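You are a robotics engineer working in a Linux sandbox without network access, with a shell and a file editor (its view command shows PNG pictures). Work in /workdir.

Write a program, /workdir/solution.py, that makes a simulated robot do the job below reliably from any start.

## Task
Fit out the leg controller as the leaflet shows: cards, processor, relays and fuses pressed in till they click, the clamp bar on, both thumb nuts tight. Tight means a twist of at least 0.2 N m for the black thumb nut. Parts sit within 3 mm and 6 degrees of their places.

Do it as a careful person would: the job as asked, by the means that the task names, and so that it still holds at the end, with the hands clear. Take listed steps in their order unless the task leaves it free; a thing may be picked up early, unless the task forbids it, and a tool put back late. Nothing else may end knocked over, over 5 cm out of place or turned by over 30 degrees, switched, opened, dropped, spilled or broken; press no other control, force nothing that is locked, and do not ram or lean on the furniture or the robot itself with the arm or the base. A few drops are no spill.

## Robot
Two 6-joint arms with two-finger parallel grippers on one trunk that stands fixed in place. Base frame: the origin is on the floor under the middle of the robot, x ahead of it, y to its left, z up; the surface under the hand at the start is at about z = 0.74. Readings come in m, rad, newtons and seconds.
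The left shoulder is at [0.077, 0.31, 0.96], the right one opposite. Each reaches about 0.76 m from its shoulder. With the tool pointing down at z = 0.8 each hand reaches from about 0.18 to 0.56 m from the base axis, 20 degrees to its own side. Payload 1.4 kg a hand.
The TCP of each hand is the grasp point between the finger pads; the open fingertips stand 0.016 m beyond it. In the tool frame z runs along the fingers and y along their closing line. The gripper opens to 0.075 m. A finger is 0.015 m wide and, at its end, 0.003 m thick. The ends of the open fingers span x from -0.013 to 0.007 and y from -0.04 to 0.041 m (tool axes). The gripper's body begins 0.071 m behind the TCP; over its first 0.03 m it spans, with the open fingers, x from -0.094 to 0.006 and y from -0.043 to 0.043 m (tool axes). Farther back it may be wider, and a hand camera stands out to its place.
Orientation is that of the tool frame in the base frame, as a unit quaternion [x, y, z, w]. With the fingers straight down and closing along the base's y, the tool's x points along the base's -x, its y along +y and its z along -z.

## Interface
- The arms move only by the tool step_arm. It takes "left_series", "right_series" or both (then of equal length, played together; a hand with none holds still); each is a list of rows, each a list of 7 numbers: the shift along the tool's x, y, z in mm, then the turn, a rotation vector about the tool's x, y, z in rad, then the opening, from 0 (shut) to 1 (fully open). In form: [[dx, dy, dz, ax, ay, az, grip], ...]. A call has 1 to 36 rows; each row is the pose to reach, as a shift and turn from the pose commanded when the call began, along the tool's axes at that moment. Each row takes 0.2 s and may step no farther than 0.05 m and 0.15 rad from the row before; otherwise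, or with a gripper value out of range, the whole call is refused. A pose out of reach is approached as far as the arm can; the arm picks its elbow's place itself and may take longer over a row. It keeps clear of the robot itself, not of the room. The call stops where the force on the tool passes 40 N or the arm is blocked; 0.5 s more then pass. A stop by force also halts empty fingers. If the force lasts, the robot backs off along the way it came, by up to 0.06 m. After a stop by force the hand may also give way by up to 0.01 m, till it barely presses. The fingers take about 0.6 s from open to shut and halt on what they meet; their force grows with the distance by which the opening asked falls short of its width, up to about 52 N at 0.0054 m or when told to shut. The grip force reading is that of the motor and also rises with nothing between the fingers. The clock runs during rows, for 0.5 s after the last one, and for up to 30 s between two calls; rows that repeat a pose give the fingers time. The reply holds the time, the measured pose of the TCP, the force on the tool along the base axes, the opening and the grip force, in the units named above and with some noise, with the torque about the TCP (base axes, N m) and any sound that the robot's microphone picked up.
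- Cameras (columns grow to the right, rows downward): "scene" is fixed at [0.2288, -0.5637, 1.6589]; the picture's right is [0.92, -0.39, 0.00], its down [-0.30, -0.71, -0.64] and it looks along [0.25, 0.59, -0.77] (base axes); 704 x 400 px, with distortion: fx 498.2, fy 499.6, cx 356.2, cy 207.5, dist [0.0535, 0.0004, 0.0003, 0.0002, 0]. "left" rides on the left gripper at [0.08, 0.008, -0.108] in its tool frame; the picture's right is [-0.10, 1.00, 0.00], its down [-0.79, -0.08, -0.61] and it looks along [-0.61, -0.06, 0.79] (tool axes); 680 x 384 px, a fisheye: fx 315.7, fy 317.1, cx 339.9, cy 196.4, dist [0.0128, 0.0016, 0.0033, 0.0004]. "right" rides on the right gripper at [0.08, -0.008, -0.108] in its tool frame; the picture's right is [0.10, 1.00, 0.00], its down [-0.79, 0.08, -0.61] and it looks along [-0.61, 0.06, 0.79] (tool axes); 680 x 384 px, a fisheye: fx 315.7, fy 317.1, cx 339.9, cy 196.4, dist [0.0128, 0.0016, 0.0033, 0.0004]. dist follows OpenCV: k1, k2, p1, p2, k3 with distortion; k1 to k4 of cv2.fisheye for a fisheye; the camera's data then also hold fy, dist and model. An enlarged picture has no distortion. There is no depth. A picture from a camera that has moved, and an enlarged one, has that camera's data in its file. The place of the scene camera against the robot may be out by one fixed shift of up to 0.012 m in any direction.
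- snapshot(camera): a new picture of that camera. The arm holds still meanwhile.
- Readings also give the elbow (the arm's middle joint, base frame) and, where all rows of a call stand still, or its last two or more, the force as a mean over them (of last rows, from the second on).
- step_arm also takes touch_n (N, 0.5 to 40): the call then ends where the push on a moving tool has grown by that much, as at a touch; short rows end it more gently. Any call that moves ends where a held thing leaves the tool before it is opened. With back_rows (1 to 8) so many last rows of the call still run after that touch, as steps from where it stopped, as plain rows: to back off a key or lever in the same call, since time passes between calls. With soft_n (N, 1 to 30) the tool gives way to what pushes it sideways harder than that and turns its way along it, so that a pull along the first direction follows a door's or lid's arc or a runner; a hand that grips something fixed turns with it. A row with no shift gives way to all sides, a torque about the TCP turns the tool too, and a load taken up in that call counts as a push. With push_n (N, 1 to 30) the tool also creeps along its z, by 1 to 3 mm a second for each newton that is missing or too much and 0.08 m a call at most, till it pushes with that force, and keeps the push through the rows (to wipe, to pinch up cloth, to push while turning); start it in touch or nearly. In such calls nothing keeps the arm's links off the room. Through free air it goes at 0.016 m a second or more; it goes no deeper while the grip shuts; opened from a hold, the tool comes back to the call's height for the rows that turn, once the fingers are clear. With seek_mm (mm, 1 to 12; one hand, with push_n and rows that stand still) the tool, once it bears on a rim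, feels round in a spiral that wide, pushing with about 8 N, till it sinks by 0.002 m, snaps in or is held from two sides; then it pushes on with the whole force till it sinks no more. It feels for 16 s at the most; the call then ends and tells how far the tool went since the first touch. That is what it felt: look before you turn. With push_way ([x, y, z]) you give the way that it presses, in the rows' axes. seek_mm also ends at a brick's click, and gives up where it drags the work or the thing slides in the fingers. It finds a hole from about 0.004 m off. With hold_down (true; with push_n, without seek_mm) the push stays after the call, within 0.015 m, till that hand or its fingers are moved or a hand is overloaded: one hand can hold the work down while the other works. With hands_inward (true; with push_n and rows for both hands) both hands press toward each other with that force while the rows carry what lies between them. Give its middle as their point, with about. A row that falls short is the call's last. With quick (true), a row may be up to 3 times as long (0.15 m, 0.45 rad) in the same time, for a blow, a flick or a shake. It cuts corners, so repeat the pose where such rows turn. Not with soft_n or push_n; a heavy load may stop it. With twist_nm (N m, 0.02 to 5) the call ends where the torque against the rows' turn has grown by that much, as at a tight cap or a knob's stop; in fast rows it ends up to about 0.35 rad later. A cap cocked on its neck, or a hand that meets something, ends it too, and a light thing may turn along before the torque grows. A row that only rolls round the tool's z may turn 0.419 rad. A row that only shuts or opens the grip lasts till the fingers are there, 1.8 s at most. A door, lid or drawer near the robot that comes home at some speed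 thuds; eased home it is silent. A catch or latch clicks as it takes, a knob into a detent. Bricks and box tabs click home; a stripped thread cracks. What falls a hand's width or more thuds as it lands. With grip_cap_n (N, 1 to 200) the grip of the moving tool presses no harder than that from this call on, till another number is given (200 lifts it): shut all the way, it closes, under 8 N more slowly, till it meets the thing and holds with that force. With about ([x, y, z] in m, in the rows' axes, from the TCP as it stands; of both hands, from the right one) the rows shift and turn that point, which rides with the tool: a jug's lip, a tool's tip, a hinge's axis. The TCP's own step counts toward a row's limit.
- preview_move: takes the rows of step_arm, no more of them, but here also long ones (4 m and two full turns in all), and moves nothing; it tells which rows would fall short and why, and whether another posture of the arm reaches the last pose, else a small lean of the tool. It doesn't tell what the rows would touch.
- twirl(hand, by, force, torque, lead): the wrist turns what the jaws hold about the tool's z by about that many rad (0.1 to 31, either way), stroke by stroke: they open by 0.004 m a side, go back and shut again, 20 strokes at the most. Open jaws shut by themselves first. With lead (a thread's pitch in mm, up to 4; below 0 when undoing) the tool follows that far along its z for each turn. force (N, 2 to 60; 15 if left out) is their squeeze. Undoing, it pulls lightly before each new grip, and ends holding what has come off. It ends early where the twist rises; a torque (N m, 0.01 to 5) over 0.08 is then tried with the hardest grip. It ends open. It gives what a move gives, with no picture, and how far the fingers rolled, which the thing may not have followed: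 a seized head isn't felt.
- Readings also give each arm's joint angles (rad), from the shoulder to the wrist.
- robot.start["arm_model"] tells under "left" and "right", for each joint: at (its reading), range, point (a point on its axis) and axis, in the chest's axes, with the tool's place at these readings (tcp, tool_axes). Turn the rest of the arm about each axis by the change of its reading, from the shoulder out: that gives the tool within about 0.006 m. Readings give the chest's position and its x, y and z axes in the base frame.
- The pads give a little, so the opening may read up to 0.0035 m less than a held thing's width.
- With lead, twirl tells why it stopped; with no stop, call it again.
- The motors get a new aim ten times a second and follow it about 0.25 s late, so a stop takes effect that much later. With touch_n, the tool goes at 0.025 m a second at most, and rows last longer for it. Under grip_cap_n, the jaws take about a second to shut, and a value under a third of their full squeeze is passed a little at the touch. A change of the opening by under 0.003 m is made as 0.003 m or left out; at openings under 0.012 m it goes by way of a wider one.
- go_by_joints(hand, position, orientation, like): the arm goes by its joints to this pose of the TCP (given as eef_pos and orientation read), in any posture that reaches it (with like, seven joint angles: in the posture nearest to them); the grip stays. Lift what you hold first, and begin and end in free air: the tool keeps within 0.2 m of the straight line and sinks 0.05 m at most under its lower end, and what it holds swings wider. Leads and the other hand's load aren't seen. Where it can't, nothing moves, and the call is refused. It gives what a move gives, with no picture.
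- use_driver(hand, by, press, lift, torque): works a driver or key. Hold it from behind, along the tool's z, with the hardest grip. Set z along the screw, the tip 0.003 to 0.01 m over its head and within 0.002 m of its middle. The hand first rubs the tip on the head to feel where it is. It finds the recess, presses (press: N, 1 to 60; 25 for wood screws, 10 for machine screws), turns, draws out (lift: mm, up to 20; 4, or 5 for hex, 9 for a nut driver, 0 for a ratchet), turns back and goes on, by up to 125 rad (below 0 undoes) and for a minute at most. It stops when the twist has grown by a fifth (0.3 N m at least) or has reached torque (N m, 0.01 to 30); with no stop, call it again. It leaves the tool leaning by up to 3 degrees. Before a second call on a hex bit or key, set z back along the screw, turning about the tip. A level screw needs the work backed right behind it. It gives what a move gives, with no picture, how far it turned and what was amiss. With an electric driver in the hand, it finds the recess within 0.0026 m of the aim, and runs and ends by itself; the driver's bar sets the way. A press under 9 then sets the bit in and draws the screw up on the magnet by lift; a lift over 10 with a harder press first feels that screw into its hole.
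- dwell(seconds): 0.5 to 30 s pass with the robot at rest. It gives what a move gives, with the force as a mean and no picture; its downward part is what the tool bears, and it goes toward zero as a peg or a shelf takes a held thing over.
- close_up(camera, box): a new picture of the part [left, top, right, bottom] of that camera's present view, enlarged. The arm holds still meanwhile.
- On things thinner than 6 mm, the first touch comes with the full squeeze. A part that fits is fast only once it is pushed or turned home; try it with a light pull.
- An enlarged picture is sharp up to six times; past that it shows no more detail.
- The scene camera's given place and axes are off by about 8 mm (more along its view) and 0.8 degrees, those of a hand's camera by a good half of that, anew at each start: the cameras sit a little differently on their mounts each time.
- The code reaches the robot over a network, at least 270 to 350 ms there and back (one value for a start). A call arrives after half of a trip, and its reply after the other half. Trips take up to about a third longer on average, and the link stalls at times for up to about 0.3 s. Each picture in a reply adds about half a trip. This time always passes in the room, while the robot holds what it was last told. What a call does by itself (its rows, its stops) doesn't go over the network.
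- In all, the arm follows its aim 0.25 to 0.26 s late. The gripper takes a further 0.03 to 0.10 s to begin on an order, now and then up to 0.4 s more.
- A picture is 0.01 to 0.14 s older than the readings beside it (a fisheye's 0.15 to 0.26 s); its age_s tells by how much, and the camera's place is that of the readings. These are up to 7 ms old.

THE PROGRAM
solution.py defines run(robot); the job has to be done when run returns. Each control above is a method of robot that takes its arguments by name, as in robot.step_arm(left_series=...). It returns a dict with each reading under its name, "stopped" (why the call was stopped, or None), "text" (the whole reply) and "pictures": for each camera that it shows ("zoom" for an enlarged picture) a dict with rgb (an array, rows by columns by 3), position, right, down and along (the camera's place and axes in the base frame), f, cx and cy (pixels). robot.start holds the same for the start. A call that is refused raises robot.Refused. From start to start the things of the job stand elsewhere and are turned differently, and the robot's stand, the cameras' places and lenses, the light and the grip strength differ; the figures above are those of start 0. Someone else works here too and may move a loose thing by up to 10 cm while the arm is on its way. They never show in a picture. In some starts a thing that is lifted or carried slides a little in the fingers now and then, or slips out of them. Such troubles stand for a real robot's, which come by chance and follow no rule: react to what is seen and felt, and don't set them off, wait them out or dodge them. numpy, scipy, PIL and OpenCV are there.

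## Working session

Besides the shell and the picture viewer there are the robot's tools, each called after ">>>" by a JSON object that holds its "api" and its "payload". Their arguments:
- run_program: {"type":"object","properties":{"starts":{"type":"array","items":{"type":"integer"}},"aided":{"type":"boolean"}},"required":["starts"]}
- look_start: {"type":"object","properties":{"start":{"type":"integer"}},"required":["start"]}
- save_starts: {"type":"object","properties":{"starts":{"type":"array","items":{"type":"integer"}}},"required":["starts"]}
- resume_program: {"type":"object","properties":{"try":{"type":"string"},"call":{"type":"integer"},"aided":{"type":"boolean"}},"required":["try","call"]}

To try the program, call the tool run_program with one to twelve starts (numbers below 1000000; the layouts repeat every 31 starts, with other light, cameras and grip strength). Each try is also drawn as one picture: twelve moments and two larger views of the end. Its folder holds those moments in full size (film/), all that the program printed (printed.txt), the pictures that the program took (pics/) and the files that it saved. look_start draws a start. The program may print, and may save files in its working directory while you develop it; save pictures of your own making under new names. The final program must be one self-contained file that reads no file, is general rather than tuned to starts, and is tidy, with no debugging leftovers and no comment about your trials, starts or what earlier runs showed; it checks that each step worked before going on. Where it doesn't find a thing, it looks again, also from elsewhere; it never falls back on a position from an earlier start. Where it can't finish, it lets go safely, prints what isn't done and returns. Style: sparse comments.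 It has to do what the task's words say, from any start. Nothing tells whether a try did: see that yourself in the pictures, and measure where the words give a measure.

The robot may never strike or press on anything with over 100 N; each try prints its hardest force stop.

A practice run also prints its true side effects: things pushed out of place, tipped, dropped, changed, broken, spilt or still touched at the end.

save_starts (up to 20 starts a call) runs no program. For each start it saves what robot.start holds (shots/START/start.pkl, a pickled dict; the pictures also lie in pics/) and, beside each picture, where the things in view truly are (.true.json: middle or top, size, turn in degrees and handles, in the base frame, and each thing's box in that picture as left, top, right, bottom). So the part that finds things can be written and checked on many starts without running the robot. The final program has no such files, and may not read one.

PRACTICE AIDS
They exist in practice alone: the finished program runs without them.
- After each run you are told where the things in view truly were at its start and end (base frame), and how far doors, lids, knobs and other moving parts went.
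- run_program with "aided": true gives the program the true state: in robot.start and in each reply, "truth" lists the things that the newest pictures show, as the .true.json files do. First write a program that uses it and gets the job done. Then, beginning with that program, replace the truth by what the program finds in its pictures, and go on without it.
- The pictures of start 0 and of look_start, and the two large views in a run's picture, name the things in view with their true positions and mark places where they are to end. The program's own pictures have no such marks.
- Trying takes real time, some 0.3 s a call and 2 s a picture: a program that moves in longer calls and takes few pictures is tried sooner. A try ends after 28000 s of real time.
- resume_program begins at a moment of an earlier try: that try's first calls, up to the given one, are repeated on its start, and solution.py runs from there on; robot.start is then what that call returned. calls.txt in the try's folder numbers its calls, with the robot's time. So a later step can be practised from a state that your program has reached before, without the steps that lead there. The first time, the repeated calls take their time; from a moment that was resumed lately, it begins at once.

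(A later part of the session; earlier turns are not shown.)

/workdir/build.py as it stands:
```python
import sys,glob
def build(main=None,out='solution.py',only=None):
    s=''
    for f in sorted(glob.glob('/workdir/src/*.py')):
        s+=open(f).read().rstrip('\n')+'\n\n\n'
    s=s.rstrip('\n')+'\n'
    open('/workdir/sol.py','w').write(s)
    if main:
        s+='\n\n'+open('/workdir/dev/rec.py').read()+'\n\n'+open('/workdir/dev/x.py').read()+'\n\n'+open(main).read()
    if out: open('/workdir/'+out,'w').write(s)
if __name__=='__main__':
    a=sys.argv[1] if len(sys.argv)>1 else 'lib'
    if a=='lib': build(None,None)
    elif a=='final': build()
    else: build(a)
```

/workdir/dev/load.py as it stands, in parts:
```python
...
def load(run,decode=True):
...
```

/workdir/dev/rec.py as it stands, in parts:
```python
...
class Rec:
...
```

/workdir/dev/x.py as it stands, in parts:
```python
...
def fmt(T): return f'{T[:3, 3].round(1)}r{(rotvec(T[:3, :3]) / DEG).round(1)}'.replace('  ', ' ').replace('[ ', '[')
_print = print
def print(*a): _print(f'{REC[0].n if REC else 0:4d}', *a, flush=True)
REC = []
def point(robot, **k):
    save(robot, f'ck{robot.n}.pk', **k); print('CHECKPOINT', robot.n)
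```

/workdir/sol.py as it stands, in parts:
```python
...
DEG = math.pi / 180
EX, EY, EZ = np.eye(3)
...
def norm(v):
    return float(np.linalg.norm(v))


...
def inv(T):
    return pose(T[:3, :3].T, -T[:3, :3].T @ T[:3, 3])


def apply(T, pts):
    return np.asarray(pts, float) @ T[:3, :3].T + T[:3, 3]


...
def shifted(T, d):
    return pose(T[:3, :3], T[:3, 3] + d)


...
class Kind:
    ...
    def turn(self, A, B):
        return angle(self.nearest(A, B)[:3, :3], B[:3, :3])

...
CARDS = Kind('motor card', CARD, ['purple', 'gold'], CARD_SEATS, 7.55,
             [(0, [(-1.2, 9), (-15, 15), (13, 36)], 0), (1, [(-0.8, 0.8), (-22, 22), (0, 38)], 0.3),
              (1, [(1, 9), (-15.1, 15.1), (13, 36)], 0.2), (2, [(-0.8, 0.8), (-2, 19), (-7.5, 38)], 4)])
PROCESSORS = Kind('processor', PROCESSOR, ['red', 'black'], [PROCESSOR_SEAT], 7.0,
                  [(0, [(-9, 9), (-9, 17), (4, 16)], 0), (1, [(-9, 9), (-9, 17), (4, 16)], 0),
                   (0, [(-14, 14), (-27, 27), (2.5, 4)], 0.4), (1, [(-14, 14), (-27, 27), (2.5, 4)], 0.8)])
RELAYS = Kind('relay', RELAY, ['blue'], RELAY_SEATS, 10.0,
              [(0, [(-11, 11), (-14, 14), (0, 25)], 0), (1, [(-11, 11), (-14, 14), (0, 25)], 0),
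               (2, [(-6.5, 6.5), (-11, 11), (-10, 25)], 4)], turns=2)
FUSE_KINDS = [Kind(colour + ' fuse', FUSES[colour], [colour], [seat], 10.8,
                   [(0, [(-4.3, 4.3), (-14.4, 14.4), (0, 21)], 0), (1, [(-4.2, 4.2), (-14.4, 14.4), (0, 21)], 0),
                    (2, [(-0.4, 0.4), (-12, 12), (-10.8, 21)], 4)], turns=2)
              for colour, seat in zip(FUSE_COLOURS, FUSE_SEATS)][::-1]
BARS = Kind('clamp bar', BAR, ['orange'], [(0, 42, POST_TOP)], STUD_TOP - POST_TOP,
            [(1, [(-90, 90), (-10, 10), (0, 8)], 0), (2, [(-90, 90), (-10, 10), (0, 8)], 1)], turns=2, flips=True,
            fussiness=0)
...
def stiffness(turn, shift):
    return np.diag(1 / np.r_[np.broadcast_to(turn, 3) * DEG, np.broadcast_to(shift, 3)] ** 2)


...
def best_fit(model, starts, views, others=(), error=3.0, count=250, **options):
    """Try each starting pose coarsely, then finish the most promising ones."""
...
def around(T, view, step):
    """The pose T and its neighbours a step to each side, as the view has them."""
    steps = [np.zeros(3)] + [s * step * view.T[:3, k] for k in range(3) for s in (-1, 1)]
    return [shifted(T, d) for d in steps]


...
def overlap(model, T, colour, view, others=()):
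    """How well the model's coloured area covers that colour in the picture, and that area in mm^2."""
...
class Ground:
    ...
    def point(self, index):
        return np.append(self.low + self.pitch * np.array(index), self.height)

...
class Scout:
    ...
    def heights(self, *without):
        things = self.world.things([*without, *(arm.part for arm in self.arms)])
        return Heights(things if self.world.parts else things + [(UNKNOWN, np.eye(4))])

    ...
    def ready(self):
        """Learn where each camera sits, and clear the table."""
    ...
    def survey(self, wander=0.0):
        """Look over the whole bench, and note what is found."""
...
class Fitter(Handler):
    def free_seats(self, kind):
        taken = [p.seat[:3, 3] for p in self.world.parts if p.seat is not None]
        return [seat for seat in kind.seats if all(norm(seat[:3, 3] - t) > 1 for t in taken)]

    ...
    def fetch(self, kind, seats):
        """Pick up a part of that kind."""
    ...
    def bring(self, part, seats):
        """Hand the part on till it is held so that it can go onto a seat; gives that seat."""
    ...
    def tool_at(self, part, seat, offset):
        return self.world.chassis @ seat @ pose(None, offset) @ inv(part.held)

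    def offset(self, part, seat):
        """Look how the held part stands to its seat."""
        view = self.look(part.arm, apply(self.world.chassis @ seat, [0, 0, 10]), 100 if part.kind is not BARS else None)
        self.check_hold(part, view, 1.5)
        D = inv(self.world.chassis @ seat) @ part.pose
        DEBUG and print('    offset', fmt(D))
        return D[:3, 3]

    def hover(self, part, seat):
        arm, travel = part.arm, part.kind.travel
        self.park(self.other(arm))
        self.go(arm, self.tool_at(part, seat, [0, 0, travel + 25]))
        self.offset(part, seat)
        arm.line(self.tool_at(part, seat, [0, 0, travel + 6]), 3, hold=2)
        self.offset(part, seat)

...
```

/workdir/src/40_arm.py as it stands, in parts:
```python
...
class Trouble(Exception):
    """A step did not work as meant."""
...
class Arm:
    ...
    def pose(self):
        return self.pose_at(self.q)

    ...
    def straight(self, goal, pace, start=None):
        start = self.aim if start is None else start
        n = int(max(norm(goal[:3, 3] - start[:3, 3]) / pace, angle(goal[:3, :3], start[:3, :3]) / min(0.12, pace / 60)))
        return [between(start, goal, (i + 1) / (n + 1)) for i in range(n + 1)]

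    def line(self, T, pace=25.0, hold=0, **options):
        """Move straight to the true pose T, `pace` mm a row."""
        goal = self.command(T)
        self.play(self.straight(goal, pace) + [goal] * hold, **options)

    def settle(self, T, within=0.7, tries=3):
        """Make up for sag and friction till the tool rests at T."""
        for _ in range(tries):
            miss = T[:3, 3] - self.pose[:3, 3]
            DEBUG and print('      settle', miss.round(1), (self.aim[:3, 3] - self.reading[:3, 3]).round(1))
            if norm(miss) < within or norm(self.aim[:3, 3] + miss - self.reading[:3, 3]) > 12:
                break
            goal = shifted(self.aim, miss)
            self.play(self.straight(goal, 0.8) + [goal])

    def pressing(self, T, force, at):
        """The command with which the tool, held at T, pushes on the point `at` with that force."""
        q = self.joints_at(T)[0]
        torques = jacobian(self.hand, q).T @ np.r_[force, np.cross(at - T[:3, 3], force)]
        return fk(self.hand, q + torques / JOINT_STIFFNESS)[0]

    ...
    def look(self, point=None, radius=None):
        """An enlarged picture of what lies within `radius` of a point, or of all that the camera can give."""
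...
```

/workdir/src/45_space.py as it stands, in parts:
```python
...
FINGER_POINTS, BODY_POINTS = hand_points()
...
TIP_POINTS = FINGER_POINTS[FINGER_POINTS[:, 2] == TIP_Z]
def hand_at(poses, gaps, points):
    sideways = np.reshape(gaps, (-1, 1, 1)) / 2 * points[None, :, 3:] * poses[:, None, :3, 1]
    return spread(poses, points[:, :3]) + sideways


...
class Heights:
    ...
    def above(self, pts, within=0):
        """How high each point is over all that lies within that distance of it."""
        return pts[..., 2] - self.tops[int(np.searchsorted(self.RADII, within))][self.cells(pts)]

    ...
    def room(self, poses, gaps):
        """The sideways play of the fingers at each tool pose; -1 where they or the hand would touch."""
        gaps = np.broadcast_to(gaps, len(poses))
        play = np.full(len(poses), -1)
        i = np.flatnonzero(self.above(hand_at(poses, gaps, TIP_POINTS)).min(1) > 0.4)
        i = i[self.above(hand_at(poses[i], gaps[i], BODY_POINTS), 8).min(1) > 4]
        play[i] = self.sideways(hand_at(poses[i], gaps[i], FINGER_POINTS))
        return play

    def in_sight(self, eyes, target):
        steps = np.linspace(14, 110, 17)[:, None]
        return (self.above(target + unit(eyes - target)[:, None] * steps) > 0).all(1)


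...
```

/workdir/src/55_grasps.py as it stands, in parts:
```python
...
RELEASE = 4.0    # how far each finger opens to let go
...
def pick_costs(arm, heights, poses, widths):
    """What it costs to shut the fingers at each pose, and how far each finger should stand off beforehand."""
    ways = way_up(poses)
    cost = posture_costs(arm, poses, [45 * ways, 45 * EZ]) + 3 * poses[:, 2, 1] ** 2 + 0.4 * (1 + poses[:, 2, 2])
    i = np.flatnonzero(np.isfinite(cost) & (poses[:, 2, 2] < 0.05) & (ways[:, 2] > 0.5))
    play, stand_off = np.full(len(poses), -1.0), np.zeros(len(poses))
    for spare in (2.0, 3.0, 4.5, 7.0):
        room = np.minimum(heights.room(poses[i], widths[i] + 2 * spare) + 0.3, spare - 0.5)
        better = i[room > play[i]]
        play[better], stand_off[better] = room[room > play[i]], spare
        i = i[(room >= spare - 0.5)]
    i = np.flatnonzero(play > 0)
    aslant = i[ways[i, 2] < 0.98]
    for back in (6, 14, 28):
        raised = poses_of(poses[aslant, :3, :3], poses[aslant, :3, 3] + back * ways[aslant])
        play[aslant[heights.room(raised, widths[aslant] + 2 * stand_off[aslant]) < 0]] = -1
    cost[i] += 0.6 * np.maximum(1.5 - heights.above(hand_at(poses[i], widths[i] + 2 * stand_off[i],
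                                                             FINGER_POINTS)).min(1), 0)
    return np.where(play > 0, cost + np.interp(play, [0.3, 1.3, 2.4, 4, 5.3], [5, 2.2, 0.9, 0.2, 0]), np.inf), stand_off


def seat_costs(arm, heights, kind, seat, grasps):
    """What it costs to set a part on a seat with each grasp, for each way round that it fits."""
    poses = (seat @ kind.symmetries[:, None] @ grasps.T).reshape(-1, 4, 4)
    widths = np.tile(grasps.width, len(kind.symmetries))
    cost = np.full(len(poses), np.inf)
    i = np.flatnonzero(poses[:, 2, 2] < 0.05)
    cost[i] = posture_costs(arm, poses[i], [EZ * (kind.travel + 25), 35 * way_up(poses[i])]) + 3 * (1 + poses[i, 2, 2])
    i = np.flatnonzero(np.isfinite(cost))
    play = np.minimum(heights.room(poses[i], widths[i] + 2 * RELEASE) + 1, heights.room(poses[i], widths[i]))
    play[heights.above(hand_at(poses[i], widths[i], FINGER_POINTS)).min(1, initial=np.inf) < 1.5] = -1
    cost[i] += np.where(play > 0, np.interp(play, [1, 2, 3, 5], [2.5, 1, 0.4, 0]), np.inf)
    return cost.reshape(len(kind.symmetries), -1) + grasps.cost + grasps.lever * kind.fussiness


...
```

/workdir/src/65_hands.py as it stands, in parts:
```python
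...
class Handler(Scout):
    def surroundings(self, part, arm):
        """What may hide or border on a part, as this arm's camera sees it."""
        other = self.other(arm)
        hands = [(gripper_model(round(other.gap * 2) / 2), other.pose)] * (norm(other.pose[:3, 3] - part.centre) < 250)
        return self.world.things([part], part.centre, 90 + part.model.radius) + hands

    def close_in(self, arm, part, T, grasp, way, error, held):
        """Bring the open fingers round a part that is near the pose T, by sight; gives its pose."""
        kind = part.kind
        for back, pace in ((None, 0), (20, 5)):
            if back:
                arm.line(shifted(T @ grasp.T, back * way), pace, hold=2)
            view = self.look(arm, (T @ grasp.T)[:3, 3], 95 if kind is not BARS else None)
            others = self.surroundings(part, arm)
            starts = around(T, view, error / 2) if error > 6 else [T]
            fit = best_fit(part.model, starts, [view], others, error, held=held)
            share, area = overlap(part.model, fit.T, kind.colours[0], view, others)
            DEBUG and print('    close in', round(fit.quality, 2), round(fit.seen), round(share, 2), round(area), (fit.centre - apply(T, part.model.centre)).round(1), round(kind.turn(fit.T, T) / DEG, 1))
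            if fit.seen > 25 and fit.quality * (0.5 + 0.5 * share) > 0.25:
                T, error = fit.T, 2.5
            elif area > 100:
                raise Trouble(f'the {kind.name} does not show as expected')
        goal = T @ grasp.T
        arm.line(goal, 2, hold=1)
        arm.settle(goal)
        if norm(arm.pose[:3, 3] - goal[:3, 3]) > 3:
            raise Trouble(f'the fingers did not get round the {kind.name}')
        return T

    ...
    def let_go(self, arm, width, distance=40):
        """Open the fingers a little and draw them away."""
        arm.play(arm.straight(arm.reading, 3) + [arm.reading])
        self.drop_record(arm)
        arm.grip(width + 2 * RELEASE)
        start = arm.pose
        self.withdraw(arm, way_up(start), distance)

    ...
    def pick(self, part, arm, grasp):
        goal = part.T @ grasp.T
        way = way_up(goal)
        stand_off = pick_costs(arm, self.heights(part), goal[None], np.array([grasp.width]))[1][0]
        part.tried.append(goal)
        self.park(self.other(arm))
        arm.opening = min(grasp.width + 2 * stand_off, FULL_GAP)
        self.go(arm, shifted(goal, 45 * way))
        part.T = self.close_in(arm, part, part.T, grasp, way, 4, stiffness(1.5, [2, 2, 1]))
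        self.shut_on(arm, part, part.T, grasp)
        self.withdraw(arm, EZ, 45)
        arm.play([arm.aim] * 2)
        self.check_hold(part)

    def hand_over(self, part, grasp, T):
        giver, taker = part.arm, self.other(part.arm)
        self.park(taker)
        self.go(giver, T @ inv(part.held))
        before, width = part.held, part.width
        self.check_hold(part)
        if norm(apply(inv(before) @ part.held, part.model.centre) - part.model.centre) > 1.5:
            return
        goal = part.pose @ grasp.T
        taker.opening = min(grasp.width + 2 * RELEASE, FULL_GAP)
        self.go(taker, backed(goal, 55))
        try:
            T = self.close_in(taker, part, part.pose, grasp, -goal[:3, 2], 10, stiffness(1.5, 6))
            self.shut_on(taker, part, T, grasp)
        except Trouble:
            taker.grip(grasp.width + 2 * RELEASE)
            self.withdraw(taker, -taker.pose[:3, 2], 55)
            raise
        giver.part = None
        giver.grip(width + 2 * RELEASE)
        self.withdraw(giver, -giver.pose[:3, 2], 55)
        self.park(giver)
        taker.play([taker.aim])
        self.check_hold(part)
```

```bash
cd /workdir; wc -l src/*; grep -v "settle\|hold" runs/019_start0/printed.txt | head -64 | cut -c1-170; python3 - <<'E'
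from dev.vis import *
L=load('019_start9',False)
for n,name,k,r in L[-4:]:
    rows=np.array(k['left_series']) if 'left_series' in k else None
    print(n,name,None if rows is None else (len(rows),rows[-1]),np.array(r.get('left_eef_pos',0))*1000,r.get('left_contact_force'),r.get('heard'),r['stopped'])
print(L[-1][3]['text'][:700])
E
```

```text
   159 src/10_geom.py
   132 src/20_model.py
   133 src/25_things.py
    64 src/27_kinds.py
   271 src/30_vision.py
   142 src/35_search.py
   271 src/40_arm.py
   143 src/45_space.py
   278 src/50_world.py
   222 src/55_grasps.py
   147 src/60_moves.py
   130 src/65_hands.py
   112 src/70_job.py
  2204 total
  33    cand purple [510. 294. 757.] 0.83 3 [0.68]
  33    cand purple [438. 208. 753.] 0.63 3 [0.53]
  33    cand red [ 510. -224.  758.] 0.86 3 [0.63]
  33    cand blue [ 409. -276.  756.] 0.88 3 [0.65]
  33    cand blue [ 433. -370.  760.] 0.87 3 [0.49]
  33    cand orange [ 594. -318.  755.] 0.84 3 [0.65]
  33    cand green [ 440. -174.  755.] 0.84 3 [0.64]
  33    cand yellow [ 638. -262.  757.] 0.47 2 [0.64]
  33    cand dark [582. 407. 760.] 0.87 3 [0.6]
  33    cand dark [645. 342. 756.] 0.78 3 [0.65]
  33 [('clamp bar', array([536., 332., 766.])), ('motor card', array([470., 413., 775.])), ('motor card', array([470., 358., 775.])), ('processor', array([ 554., -154.,  
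  33 CHECKPOINT 33
  37     inspect motor card 0.65 0.17 [470.2 359.8 758.9]r[-0.3  0.4 -90. ] 0 [ 0.  -0.3 -1.1]
  37   plan motor card 0.4 ('left', '[3. 0. 26.]r[0. 180.  0.]', np.float64(44.0), '[470.4 356.8 784.9]r[-127.1 -127.   0.4]')
  39     close in 0.76 159 0.92 920 [0.2 0.4 1.9] 0.1
  41     close in 0.76 157 0.93 1001 [-0.1  0.2  0. ] 0.2
  46     shut 42.9 44.0
  49   bring left 0.3 0.3 False
  49       way [ 4. -3.]
  51     offset [7.  3.2 34.1]r[-0.5 0.2 -0. ]
  53     offset [1.1 -0.7 15.7]r[-0.5 0.2 -0.1]
  59     offset [0.2 -0.8 6.8]r[-0.4 0.3 -0.1]
  61     offset [0.2 -0.7 5.8]r[-1.7 -0.6 -0.1]
  62     press 6 [0.5 0.5 3.8]r[0. -0.1 -0.1] [-2.4   1.92  7.72] 
  63     press 11 [0.9 1.1 1.1]r[0.1 -0.2 -0.1] [ 2.08 -1.06 11.72] 
  64     press 16 [0.9 2.2 -3.5]r[0.5 -0.2 -0.1] [-0.34 -0.03 14.48] snap
  69   seated 0.79 [0.2 0.1 -0.2]r[0.1 -0.3 -0. ]
  69 time 82 20
  69 CHECKPOINT 69
  73     inspect motor card 0.69 0.17 [470.8 416.4 759.5]r[-0.4  0.3 -90.1] 1 [0.6 0.6 0.3]
  73   plan motor card 0.4 ('left', '[3. 0. 26.]r[0. 180.  0.]', np.float64(44.0), '[471. 413.4 785.5]r[-127.2 -127.   0.6]')
  73       way [17.  7. -6.]
  76     close in 0.83 161 0.95 908 [-0.2 -0.2  0.5] 0.2
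  78     close in 0.8 155 0.95 1013 [-0.   0.   0.1] 0.0
  83     shut 42.9 44.0
  86   bring left 0.3 0.3 False
  88     offset [2.  0.9 33.2]r[-0.2 0.5 0.1]
  90     offset [0.4 -1.2 15.9]r[-0.4 -0.4 0. ]
  94     offset [1.2 -2.5 7.1]r[-0.3 -0.2 -0.1]
  96     offset [1. -2.3 7. ]r[-1.8 -1.1 -0.1]
  98     offset [1. -2.3 7. ]r[-2. -0.8 0.1]
 105     offset [1.2 -2.3 7.1]r[-0.5 -0.  0. ]
 107     offset [1.1 -2.1 7. ]r[-2. -1.  0.1]
 109     offset [1. -2. 7.]r[-2.2 -1.1 0. ]
 116     offset [-0.4 -1.9 6.9]r[0.1 0. 0.1]
 118     offset [0.3 -1.2 6.4]r[-1.5 0. -0.1]
 119     press 6 [1.1 -0.3 4.8]r[-0.7 0.1 0.1] [-2.79  1.13  7.33] 
 120     press 11 [1.3 1.1 0.9]r[-0.  0.2 0.1] [ 0.67 -0.1  11.25] 
 121     press 16 [0.8 1.7 -3.7]r[0.5 -0.1 -0.1] [-1.89  1.38 13.77] snap
 126   seated 0.8 [0.1 0.2 -0.1]r[0.2 -0.3 -0. ]
 126 time 145 24
 126 CHECKPOINT 126
 126       way [27. -2.]
 130     inspect motor card 0.78 0.22 [496. 285.3 761.9]r[-33.5 67.8 69.6] 0 [0.3 1.2 0.5]
 130   plan motor card 11.9 ('left', '[-11.  5.5 15.2]r[69.3 69.3 69.3]', np.float64(45.5), '[497.6 295.8 778.4]r[-30.4 -164.5 -32.7]')
 130       way [25.  1. -8.]
 132     close in 0.81 129 0.95 1372 [ 0.  -0.5  0.2] 0.4
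 134     close in 0.79 131 0.95 1348 [-0.1  0.   0.1] 0.4
 139     shut 44.4 45.5
 142   bring left inf 7.8 ('[-1.1 0. 15.9]r[68.9  -0. -166.3]', '[460.4 37.2 887.9]r[-93.1 65.9 -29.9]')
 142       way [102.  26.   2.  -4.]
 146     close in 0.55 171 0.6 418 [ 2.1  0.  -1.1] 0.6
 148     close in 0.59 163 0.55 378 [0.1 0.  0.1] 0.2
 153     shut 42.9 44.0
168 close_up None 0 None None None
169 step_arm (16, array([49.45, 14.07,  9.37, -0.04,  0.11,  0.05,  0.  ])) [562.1  -3.2 798.5] [-1.5, 1.8, 6.9] None None
170 step_arm (13, array([39.84,  9.55,  8.39, -0.03,  0.11,  0.05,  0.  ])) [560.   -3.8 794.9] [-0.7, 1.2, 10.8] None None
171 step_arm (13, array([37.93, 10.88,  9.77, -0.03,  0.11,  0.04,  0.  ])) [561.9  -4.2 794.6] [0.2, -0.2, 2.5] snap stopped in row 13 (left hand): the arm was blocked; the commanded pose is now the measured one
clock: 375.6
left_eef_pos: [0.5619, -0.0042, 0.7946]
left_orientation: [0.006, 0.924, 0.001, 0.382]
left_contact_force: [0.2, -0.2, 2.5]
left_mean force: [1.88, -1.04, 15.77]
left_wrist_torque: [-0.05, 0.15, 0.01]
left_finger_gap: 0.0087
left_grasp_force: 59.4
left_joint angles: [0.632, 0.981, 0.0, 1.262, 0.218, 1.998, 0.464]
left_elbow: [0.2529, 0.1592, 1.107]
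right_eef_pos: [0.2702, -0.4495, 0.9808]
right_orientation: [-0.001, 1.0, -0.001, 0.0]
right_contact_force: [-0.9, -0.3, -0.1]
right_mean force: [-0.08, 0.23, -0.02]
right_wrist_torque: [-0.03, -0.02, -0.02]
right_finger_gap: 0.075
right_grasp_force: 0.1
right_joint angles: [-0.531, 0.084, 0.0, 1.735, 1.321, 1.573, -0.531]
right_elbow
```

View /workdir/runs/019_start0/film.png

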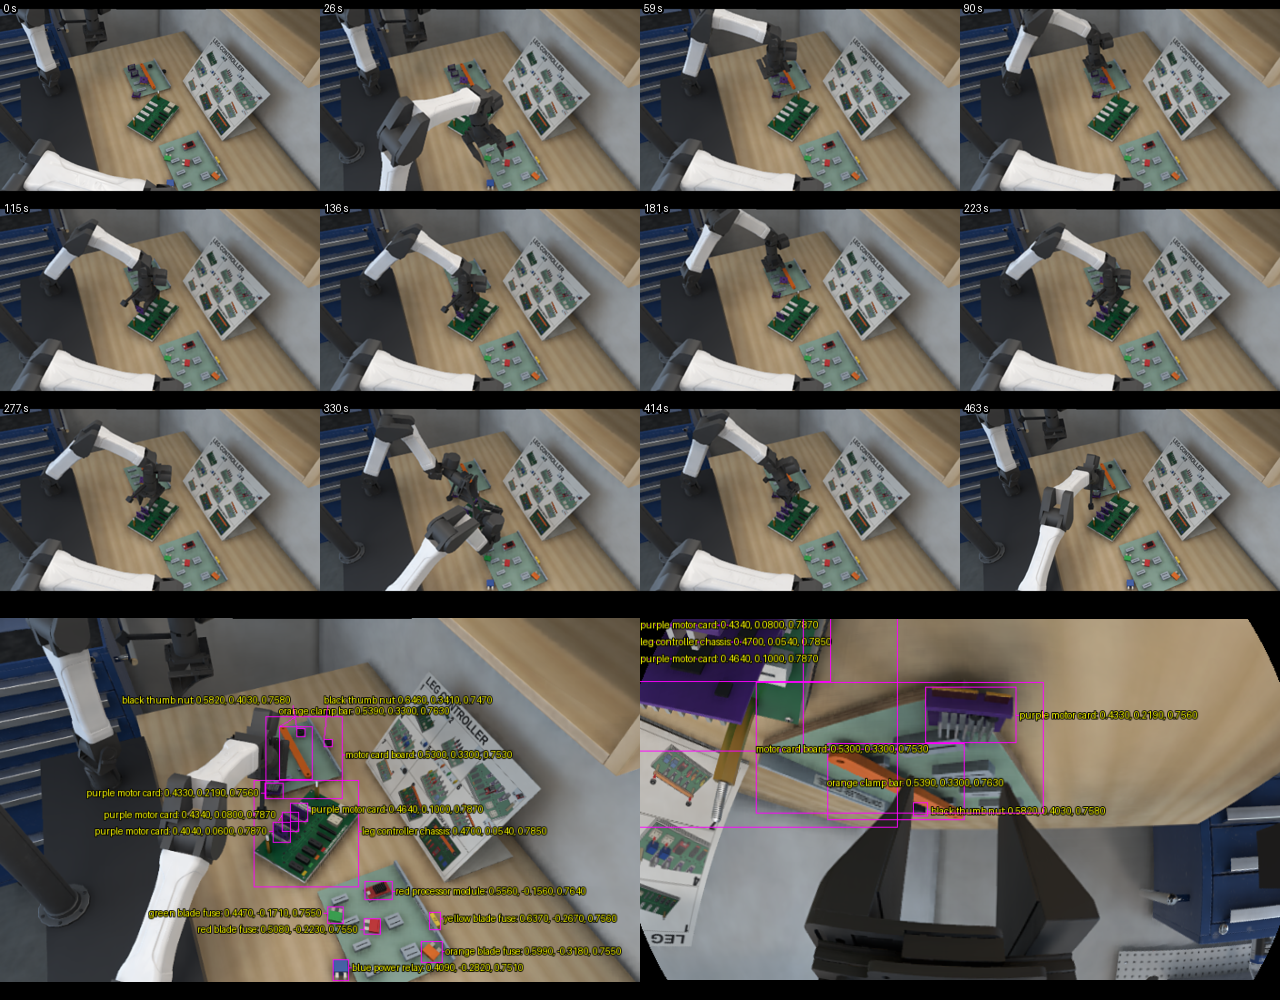

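```bash
cd /workdir; export OMP_NUM_THREADS=1 OPENBLAS_NUM_THREADS=1; python3 - <<'E'
s=open('src/45_space.py').read()
s=s.replace("        i = i[self.above(hand_at(poses[i], gaps[i], BODY_POINTS), 8).min(1) > 4]\n","")
s=s.replace("; -1 where they or the hand would touch.","; -1 where they would touch.")
s=s.replace('''    def in_sight(''','''    def crowding(self, poses, gaps):
        """What it costs that the rest of the hand comes near things at each tool pose; inf where it is too near."""
        pts = hand_at(poses, gaps, BODY_POINTS)
        near, far = BODY_POINTS[:, 2] > -60, BODY_POINTS[:, 2] < -85
        free = np.minimum((self.above(pts, 8) + 8 * near - 6 * far).min(1), self.above(pts[:, far], 14).min(1))
        return np.where(free > 8, 2 * np.maximum(1 - (free - 8) / 20, 0) ** 2, np.inf)

    def in_sight(''')
open('src/45_space.py','w').write(s)
s=open('src/55_grasps.py').read()
s=s.replace('''    play, stand_off = np.full''','''    i = i[heights.above(hand_at(poses[i], widths[i] + 4, TIP_POINTS)).min(1) > 0.4]
    cost[i] += heights.crowding(poses[i], widths[i] + 8)
    i = i[np.isfinite(cost[i])]
    play, stand_off = np.full''')
s=s.replace('''    i = np.flatnonzero(np.isfinite(cost))
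    play = np.minimum(heights.room''','''    i = np.flatnonzero(np.isfinite(cost))
    i = i[heights.above(hand_at(poses[i], widths[i], TIP_POINTS)).min(1) > 1.5]
    cost[i] += heights.crowding(poses[i], widths[i] + 2 * RELEASE)
    play = np.minimum(heights.room''')
open('src/55_grasps.py','w').write(s)

s=open('src/65_hands.py').read()
a=s.index("    def close_in("); b=s.index("        goal = T @ grasp.T\n        arm.line(goal, 2")
s=s[:a]+'''    def sight(self, part, T, view, error):
        """The part's pose in a view, if it is near T; T itself where too little of it shows."""
        model, others = part.model, self.surroundings(part, view.arm)
        for starts, reach in (([T], error), (around(T, view, 7), 8), (around(T, view, 14), 9)):
            fit = best_fit(model, starts, [view], others, reach, held=stiffness(1.5, [reach / 2, reach / 2, reach / 3]))
            share, area = overlap(model, fit.T, part.kind.colours[0], view, others)
            DEBUG and print('    sight', round(fit.quality, 2), round(fit.seen), round(share, 2), round(area), (fit.centre - apply(T, model.centre)).round(1), round(part.kind.turn(fit.T, T) / DEG, 1))
            if fit.seen > 25 and fit.quality * (0.5 + 0.5 * share) > 0.3:
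                return fit.T
            if area < 60 and fit.seen < 60:
                return T
        raise Trouble(f'the {part.kind.name} does not show as expected')

    def close_in(self, arm, part, T, grasp, way, error):
        """Bring the open fingers round a part that is near the pose T, by sight; gives its pose."""
        kind, radius = part.kind, None if part.kind is BARS else 95
        T = self.sight(part, T, self.look(arm, (T @ grasp.T)[:3, 3], radius), error)
        arm.line(shifted(T @ grasp.T, 20 * way), 5, hold=2)
        T = self.sight(part, T, self.look(arm, (T @ grasp.T)[:3, 3], radius), 2.5)
'''+s[b:]
s=s.replace("way, 4, stiffness(1.5, [2, 2, 1]))","way, 4)").replace("10, stiffness(1.5, 6))","6)")
open('src/65_hands.py','w').write(s)
s=open('src/40_arm.py').read()
s=s.replace("            DEBUG and print('      settle', miss.round(1), (self.aim[:3, 3] - self.reading[:3, 3]).round(1))\n","")
open('src/40_arm.py','w').write(s)
E
cat > dev/j2.py <<'E'
import traceback
def land(F, part, seat, lead, force=7):
    arm, travel = part.arm, part.kind.travel
    arm.line(F.tool_at(part, seat, [*lead, travel + 7]), 2.5)
    arm.line(F.tool_at(part, seat, [*lead, travel - 4]), 1.2, hold=1)
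def meas(F, part, seat):
    global DEBUG
    DEBUG = False; F.offset(part, seat); DEBUG = True
    return inv(F.world.chassis @ seat) @ part.pose
def push(F, part, seat, off, force):
    arm = part.arm
    goal = arm.pressing(F.tool_at(part, seat, [*off, part.kind.travel - 2]), -force * EZ, (F.world.chassis @ seat)[:3, 3])
    arm.play(arm.straight(goal, 4) + [goal] * 2)
def run(robot):
    robot = Rec(robot); REC.append(robot); t0 = _time.time()
    F = Fitter(robot); F.ready(); F.survey(); rng = np.random.default_rng(0)
    for kind in (PROCESSORS, RELAYS, FUSE_KINDS[0], CARDS):
        try:
            seats = F.free_seats(kind); part = F.fetch(kind, seats); seat = F.bring(part, seats); F.hover(part, seat); arm = part.arm
            point(robot, F=F, part=part, seat=seat)
            print('LEAN', round(math.acos(-arm.pose[2, 2]) / DEG), fmt(inv(part.held)))
            lead = np.zeros(2); arm.heard = ''
            for k in range(7):
                want = rng.uniform(-2.5, 2.5, 2) * (k > 1)
                land(F, part, seat, lead + want); D = meas(F, part, seat)
                if k < 2: lead -= D[:2, 3]
                push(F, part, seat, [0, 0], 6); E = meas(F, part, seat)
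                print('  want', want.round(1), 'land', fmt(D), 'push', fmt(E), arm.heard)
                if arm.heard: break
                arm.play(arm.straight(arm.reading, 6)); arm.line(F.tool_at(part, seat, [*E[:2, 3], kind.travel + 16]), 2, hold=2)
            if not arm.heard:
                land(F, part, seat, lead); print(fmt(meas(F, part, seat)))
                for force in (4, 6, 8, 10, 12, 14, 16, 19, 22, 26):
                    try: push(F, part, seat, [0, 0], force)
                    except Trouble as t: print(t); break
                    print('  force', force, arm.force, fmt(meas(F, part, seat)), round(norm(arm.aim[:3, 3] - arm.reading[:3, 3])), arm.heard)
                    if arm.heard: break
            F.let_go(arm, part.width); part.seat = seat
        except Exception:
            _print(traceback.format_exc()[-700:]); return
        print('time', round(_time.time() - t0), round(_time.process_time()))
E
python3 build.py dev/j2.py; python3 -c "import solution"
```

```text
(no output)
```

>>> {"api": "run_program", "payload": {"starts": [0,9], "aided": true}}

```text
start 0: the program ran to its end; ended at 378 s after 158 calls; force stops 1, the hardest at 42 N; side effects: ctl chassis is still touched; ctl relay is still touched; picture: runs/020_start0/film.png
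truly, at the start (base frame, m): leg controller chassis middle [0.47, 0.054, 0.785], turned 34.0 degrees; orange clamp bar middle [0.538, 0.33, 0.763], turned -90.0 degrees; purple motor card middle [0.472, 0.412, 0.775], turned -90.0 degrees; purple motor card middle [0.472, 0.356, 0.775], turned -90.0 degrees; purple motor card middle [0.503, 0.297, 0.765], turned 102.0 degrees; purple motor card middle [0.433, 0.219, 0.756], turned 62.0 degrees; yellow blade fuse middle [0.637, -0.267, 0.756], turned 0.0 degrees; green blade fuse middle [0.447, -0.171, 0.755], turned 55.0 degrees; orange blade fuse middle [0.599, -0.318, 0.755], turned 21.0 degrees; red blade fuse middle [0.508, -0.223, 0.755], turned 148.0 degrees; blue power relay middle [0.409, -0.282, 0.751], turned 71.0 degrees; blue power relay middle [0.43, -0.372, 0.751], turned -57.0 degrees; red processor module middle [0.556, -0.156, 0.764], turned -90.0 degrees; black thumb nut middle [0.646, 0.341, 0.747], turned -87.0 degrees; black thumb nut middle [0.582, 0.403, 0.758], turned 71.0 degrees; motor card board middle [0.53, 0.33, 0.753], turned -90.0 degrees
truly, at the end (base frame, m): leg controller chassis middle [0.471, 0.054, 0.785], turned 34.0 degrees; orange clamp bar middle [0.538, 0.33, 0.763], turned -90.0 degrees; purple motor card middle [0.472, 0.412, 0.775], turned -90.0 degrees; purple motor card middle [0.472, 0.356, 0.775], turned -90.0 degrees; purple motor card middle [0.503, 0.297, 0.765], turned 102.0 degrees; purple motor card middle [0.433, 0.219, 0.756], turned 62.0 degrees; yellow blade fuse middle [0.637, -0.267, 0.756], turned 0.0 degrees; green blade fuse middle [0.447, -0.171, 0.755], turned 55.0 degrees; orange blade fuse middle [0.599, -0.319, 0.755], turned 21.0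 degrees; red blade fuse middle [0.508, -0.223, 0.755], turned 147.0 degrees; blue power relay middle [0.409, -0.282, 0.751], turned 71.0 degrees; blue power relay middle [0.554, 0.057, 0.863], turned -147.0 degrees; red processor module middle [0.513, 0.022, 0.781], turned 33.0 degrees; black thumb nut middle [0.646, 0.341, 0.747], turned -87.0 degrees; black thumb nut middle [0.582, 0.403, 0.758], turned 71.0 degrees; controller leaflet middle [0.811, 0.023, 0.873], turned -90.0 degrees
-4. -8.7 57. ]r[-7.3 -2.8 -2. ] push [-2.7 -15.1 49.9]r[-0.1 -1.5 -1.8] 
  94   want [0.5 1.1] land [-4.4 -8.8 56.9]r[-7. -3.1 -2.1] push [-2.7 -15.2 48.8]r[-0.6 -0.9 -2. ] 
 101   want [0.2 2.2] land [-4.7 -9. 57.2]r[-7.2 -3. -2.1] push [-3.3 -15.4 49.8]r[-0.4 -1.4 -2. ] 
 108   want [ 1.6 -2.5] land [-4.5 -10.6 55.6]r[-5.8 -2.7 -2.4] push [-2.7 -14.6 48.5]r[-0.2 -0.7 -1.6] 
 115   want [ 1.8 -2.3] land [-4.3 -10.3 55.6]r[-5.7 -3. -2.1] push [-2.5 -14.6 48.1]r[-0.1 -0.7 -1.5] 
 120 [-4.7 -9.4 56.7]r[-6.5 -3.2 -2.1]
 122   force 4 [-6.42  3.51 19.77] [-3.8 -14.9 51.4]r[-0.6 -2. -1.9] 73 
 124   force 6 [-5.06  1.73 22.1 ] [-2.9 -14.5 49. ]r[-0.3 -1.1 -1.4] 83 
 126   force 8 [-4.09  1.65 24.11] [-2.1 -14.6 47.3]r[-0.2 -0.5 -1.6] 94 
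 128   force 10 [-4.48  4.61 26.1 ] [-1.6 -15.  46.2]r[0.  0.4 -1.4] 105 
 130   force 12 [-2.59 -0.15 27.95] [-1.3 -15.3 45.5]r[0.2 0.5 -1.7] 117 
 132   force 14 [-3.07  2.   29.86] [-0.9 -15.6 44.6]r[0.4 0.8 -1.7] 130 
 134   force 16 [-1.37  0.38 30.68] [-0.6 -16.3 43.3]r[0.6 1.4 -2. ] 136 
 135 the left arm was stopped: stopped in row 7 (left hand): the arm was blocked (hand on something outside); the commanded pose is now the measured one
 138 time 170 22
 143     inspect relay 0.55 0.47 [421. -372.2 750.4]r[-124.  -7.8 -124.2] 118 [-3.6 -6.8 -5.7]
 143   plan relay 3.2 ('right', '[14.2 0. -2.3]r[142.8  0. -109.6]', np.float64(28.0), '[418.6 -372.4 764.6]r[ 9.5 -164.8  2. ]')
 145     sight 0.69 176 0.91 820 [0.2 1.3 0.5] 2.1
 147     sight 0.72 175 0.91 835 [ 0.1  0.2 -0.4] 0.9
 152     shut 27.0 28.0
 155     hold 0.7 0.62 [1.1 -0.2 -2. ]r[0. -1.6 -0.1] 27.0
 155   bring right 2.8 2.8 False
 155       way [63. 27.  3.  8. -2.]
 157     hold 0.55 0.3 [-0.7 0.  0.5]r[0.3 -1.7 0. ] 27.0
 157     offset [-11.1  5.1 83.5]r[0.6 2.4 -0.2]
~~~~~^^^^^^^^^^^^
  File "solution.py", line 2194, in hover
    arm.line(self.tool_at(part, seat, [0, 0, travel + 6]), 3, hold=2)
    ~~~~~~~~^^^^^^^^^^^^^^^^^^^^^^^^^^^^^^^^^^^^^^^^^^^^^^^^^^^^^^^^^
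  File "solution.py", line 1092, in line
    self.play(self.straight(goal, pace) + [goal] * hold, **options)
    ~~~~~~~~~^^^^^^^^^^^^^^^^^^^^^^^^^^^^^^^^^^^^^^^^^^^^^^^^^^^^^^
  File "solution.py", line 1082, in play
    raise Trouble(f"the {self.hand} arm was stopped: {reply['stopped']}")
<run_path>.Trouble: the right arm was stopped: stopped in row 6 (right hand): the force on the tool passed its limit at 42 N (the readings are from after the stop); the commanded pose is now the measured one

start 9: the program ran to its end; ended at 105 s after 43 calls; force stops 0; side effects: ctl processor is still touched; picture: runs/020_start9/film.png
truly, at the start (base frame, m): leg controller chassis middle [0.52, 0.05, 0.785], turned -90.0 degrees; orange clamp bar middle [0.554, 0.328, 0.763], turned -89.0 degrees; purple motor card middle [0.487, 0.409, 0.775], turned -89.0 degrees; purple motor card middle [0.488, 0.353, 0.775], turned -89.0 degrees; purple motor card middle [0.489, 0.297, 0.775], turned -89.0 degrees; purple motor card middle [0.49, 0.241, 0.775], turned -89.0 degrees; yellow blade fuse middle [0.451, -0.292, 0.755], turned -77.0 degrees; green blade fuse middle [0.483, -0.093, 0.75], turned 93.0 degrees; orange blade fuse middle [0.48, -0.379, 0.744], turned -85.0 degrees; red blade fuse middle [0.462, -0.232, 0.755], turned -27.0 degrees; blue power relay middle [0.507, -0.312, 0.762], turned 175.0 degrees; blue power relay middle [0.561, -0.369, 0.755], turned -102.0 degrees; red processor module middle [0.533, -0.202, 0.765], turned -170.0 degrees; black thumb nut middle [0.601, 0.418, 0.758], turned -11.0 degrees; black thumb nut middle [0.595, 0.32, 0.758], turned -176.0 degrees; motor card board middle [0.546, 0.328, 0.753], turned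 -89.0 degrees
truly, at the end (base frame, m): leg controller chassis middle [0.52, 0.05, 0.785], turned -90.0 degrees; orange clamp bar middle [0.554, 0.328, 0.763], turned -89.0 degrees; purple motor card middle [0.487, 0.409, 0.775], turned -89.0 degrees; purple motor card middle [0.488, 0.353, 0.775], turned -89.0 degrees; purple motor card middle [0.489, 0.297, 0.775], turned -89.0 degrees; purple motor card middle [0.49, 0.241, 0.775], turned -89.0 degrees; yellow blade fuse middle [0.451, -0.292, 0.755], turned -77.0 degrees; green blade fuse middle [0.483, -0.093, 0.75], turned 93.0 degrees; orange blade fuse middle [0.48, -0.379, 0.744], turned -85.0 degrees; red blade fuse middle [0.462, -0.232, 0.755], turned -27.0 degrees; blue power relay middle [0.507, -0.312, 0.762], turned 161.0 degrees; blue power relay middle [0.561, -0.369, 0.755], turned -102.0 degrees; red processor module middle [0.533, -0.202, 0.765], turned -170.0 degrees; black thumb nut middle [0.601, 0.418, 0.758], turned -11.0 degrees; black thumb nut middle [0.595, 0.32, 0.758], turned -176.0 degrees; fuse and relay board middle [0.53, -0.23, 0.753], turned -90.0 degrees
33    holder red fuse [ 470. -149.  768.] 0.0
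  33    holder red fuse [ 469. -205.  768.] 0.0
  33    holder red fuse [ 469. -261.  768.] 0.0
  33    holder red fuse [ 469. -317.  768.] 0.0
  33    holder orange fuse [ 470. -149.  768.] 0.0
  33    holder orange fuse [ 469. -205.  768.] 0.0
  33    holder orange fuse [ 469. -261.  768.] 0.0
  33    holder orange fuse [ 469. -317.  768.] 0.0
  33    holder green fuse [ 470. -149.  768.] 0.0
  33    holder green fuse [ 469. -205.  768.] 0.0
  33    holder green fuse [ 469. -261.  768.] 0.0
  33    holder green fuse [ 469. -317.  768.] 0.0
  33    holder yellow fuse [ 470. -149.  768.] 0.0
  33    holder yellow fuse [ 469. -205.  768.] 0.0
  33    holder yellow fuse [ 469. -261.  768.] 0.0
  33    holder yellow fuse [ 469. -317.  768.] 0.0
  33    cand red [ 458. -232.  757.] 0.86 3 [0.04, 0.64]
  33    cand red [ 534. -225.  764.] 0.47 3 [0.24]
  33    cand red [ 527. -189.  767.] 0.44 3 [0.05]
  33    cand red [ 540. -189.  751.] 0.42 3 [0.09]
  33    cand red [ 548. -226.  748.] 0.38 3 [0.05]
  33    cand red [ 529. -203.  766.] 0.3 3 [0.45]
  33    cand blue [ 514. -316.  759.] 0.88 3 [0.75]
  33    cand blue [ 560. -379.  761.] 0.85 3 [0.65]
  33    cand orange [ 478. -377.  750.] 0.81 3 [0.76]
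  33    cand green [490. -99. 753.] 0.67 3 [0.6]
  33    cand yellow [ 449. -290.  756.] 0.8 3 [0.5]
  33    cand dark [602. 318. 758.] 0.88 3 [0.67]
  33    cand dark [608. 416. 757.] 0.85 3 [0.63]
  38     inspect processor 0.66 0.57 [534.8 -205.7 760. ]r[ 7.  -5.9 -170. ] 1 [ 0.5 -0.6 -1.4]
  38   plan processor 0.7 ('right', '[5.8 4. 20.1]r[173.9  0. -46.6]', np.float64(26.0), '[527.9 -209.3 779.9]r[-13.9 144.8 -1.7]')
  40     sight 0.64 181 0.85 589 [0.2 0.5 0.1] 0.2
  42     sight 0.73 169 0.86 529 [-0.1 -0.   0.2] 0.2
ck (most recent call last):
  File "solution.py", line 2323, in run
    seats = F.free_seats(kind); part = F.fetch(kind, seats); seat = F.bring(part, seats); F.hover(part, seat); arm = part.arm
                                       ~~~~~~~^^^^^^^^^^^^^
  File "solution.py", line 2155, in fetch
    self.pick(part, arm, grasp)
    ~~~~~~~~~^^^^^^^^^^^^^^^^^^
  File "solution.py", line 2098, in pick
    part.T = self.close_in(arm, part, part.T, grasp, way, 4)
             ~~~~~~~~~~~~~^^^^^^^^^^^^^^^^^^^^^^^^^^^^^^^^^^
  File "solution.py", line 2027, in close_in
    raise Trouble(f'the fingers did not get round the {kind.name}')
<run_path>.Trouble: the fingers did not get round the processor
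```

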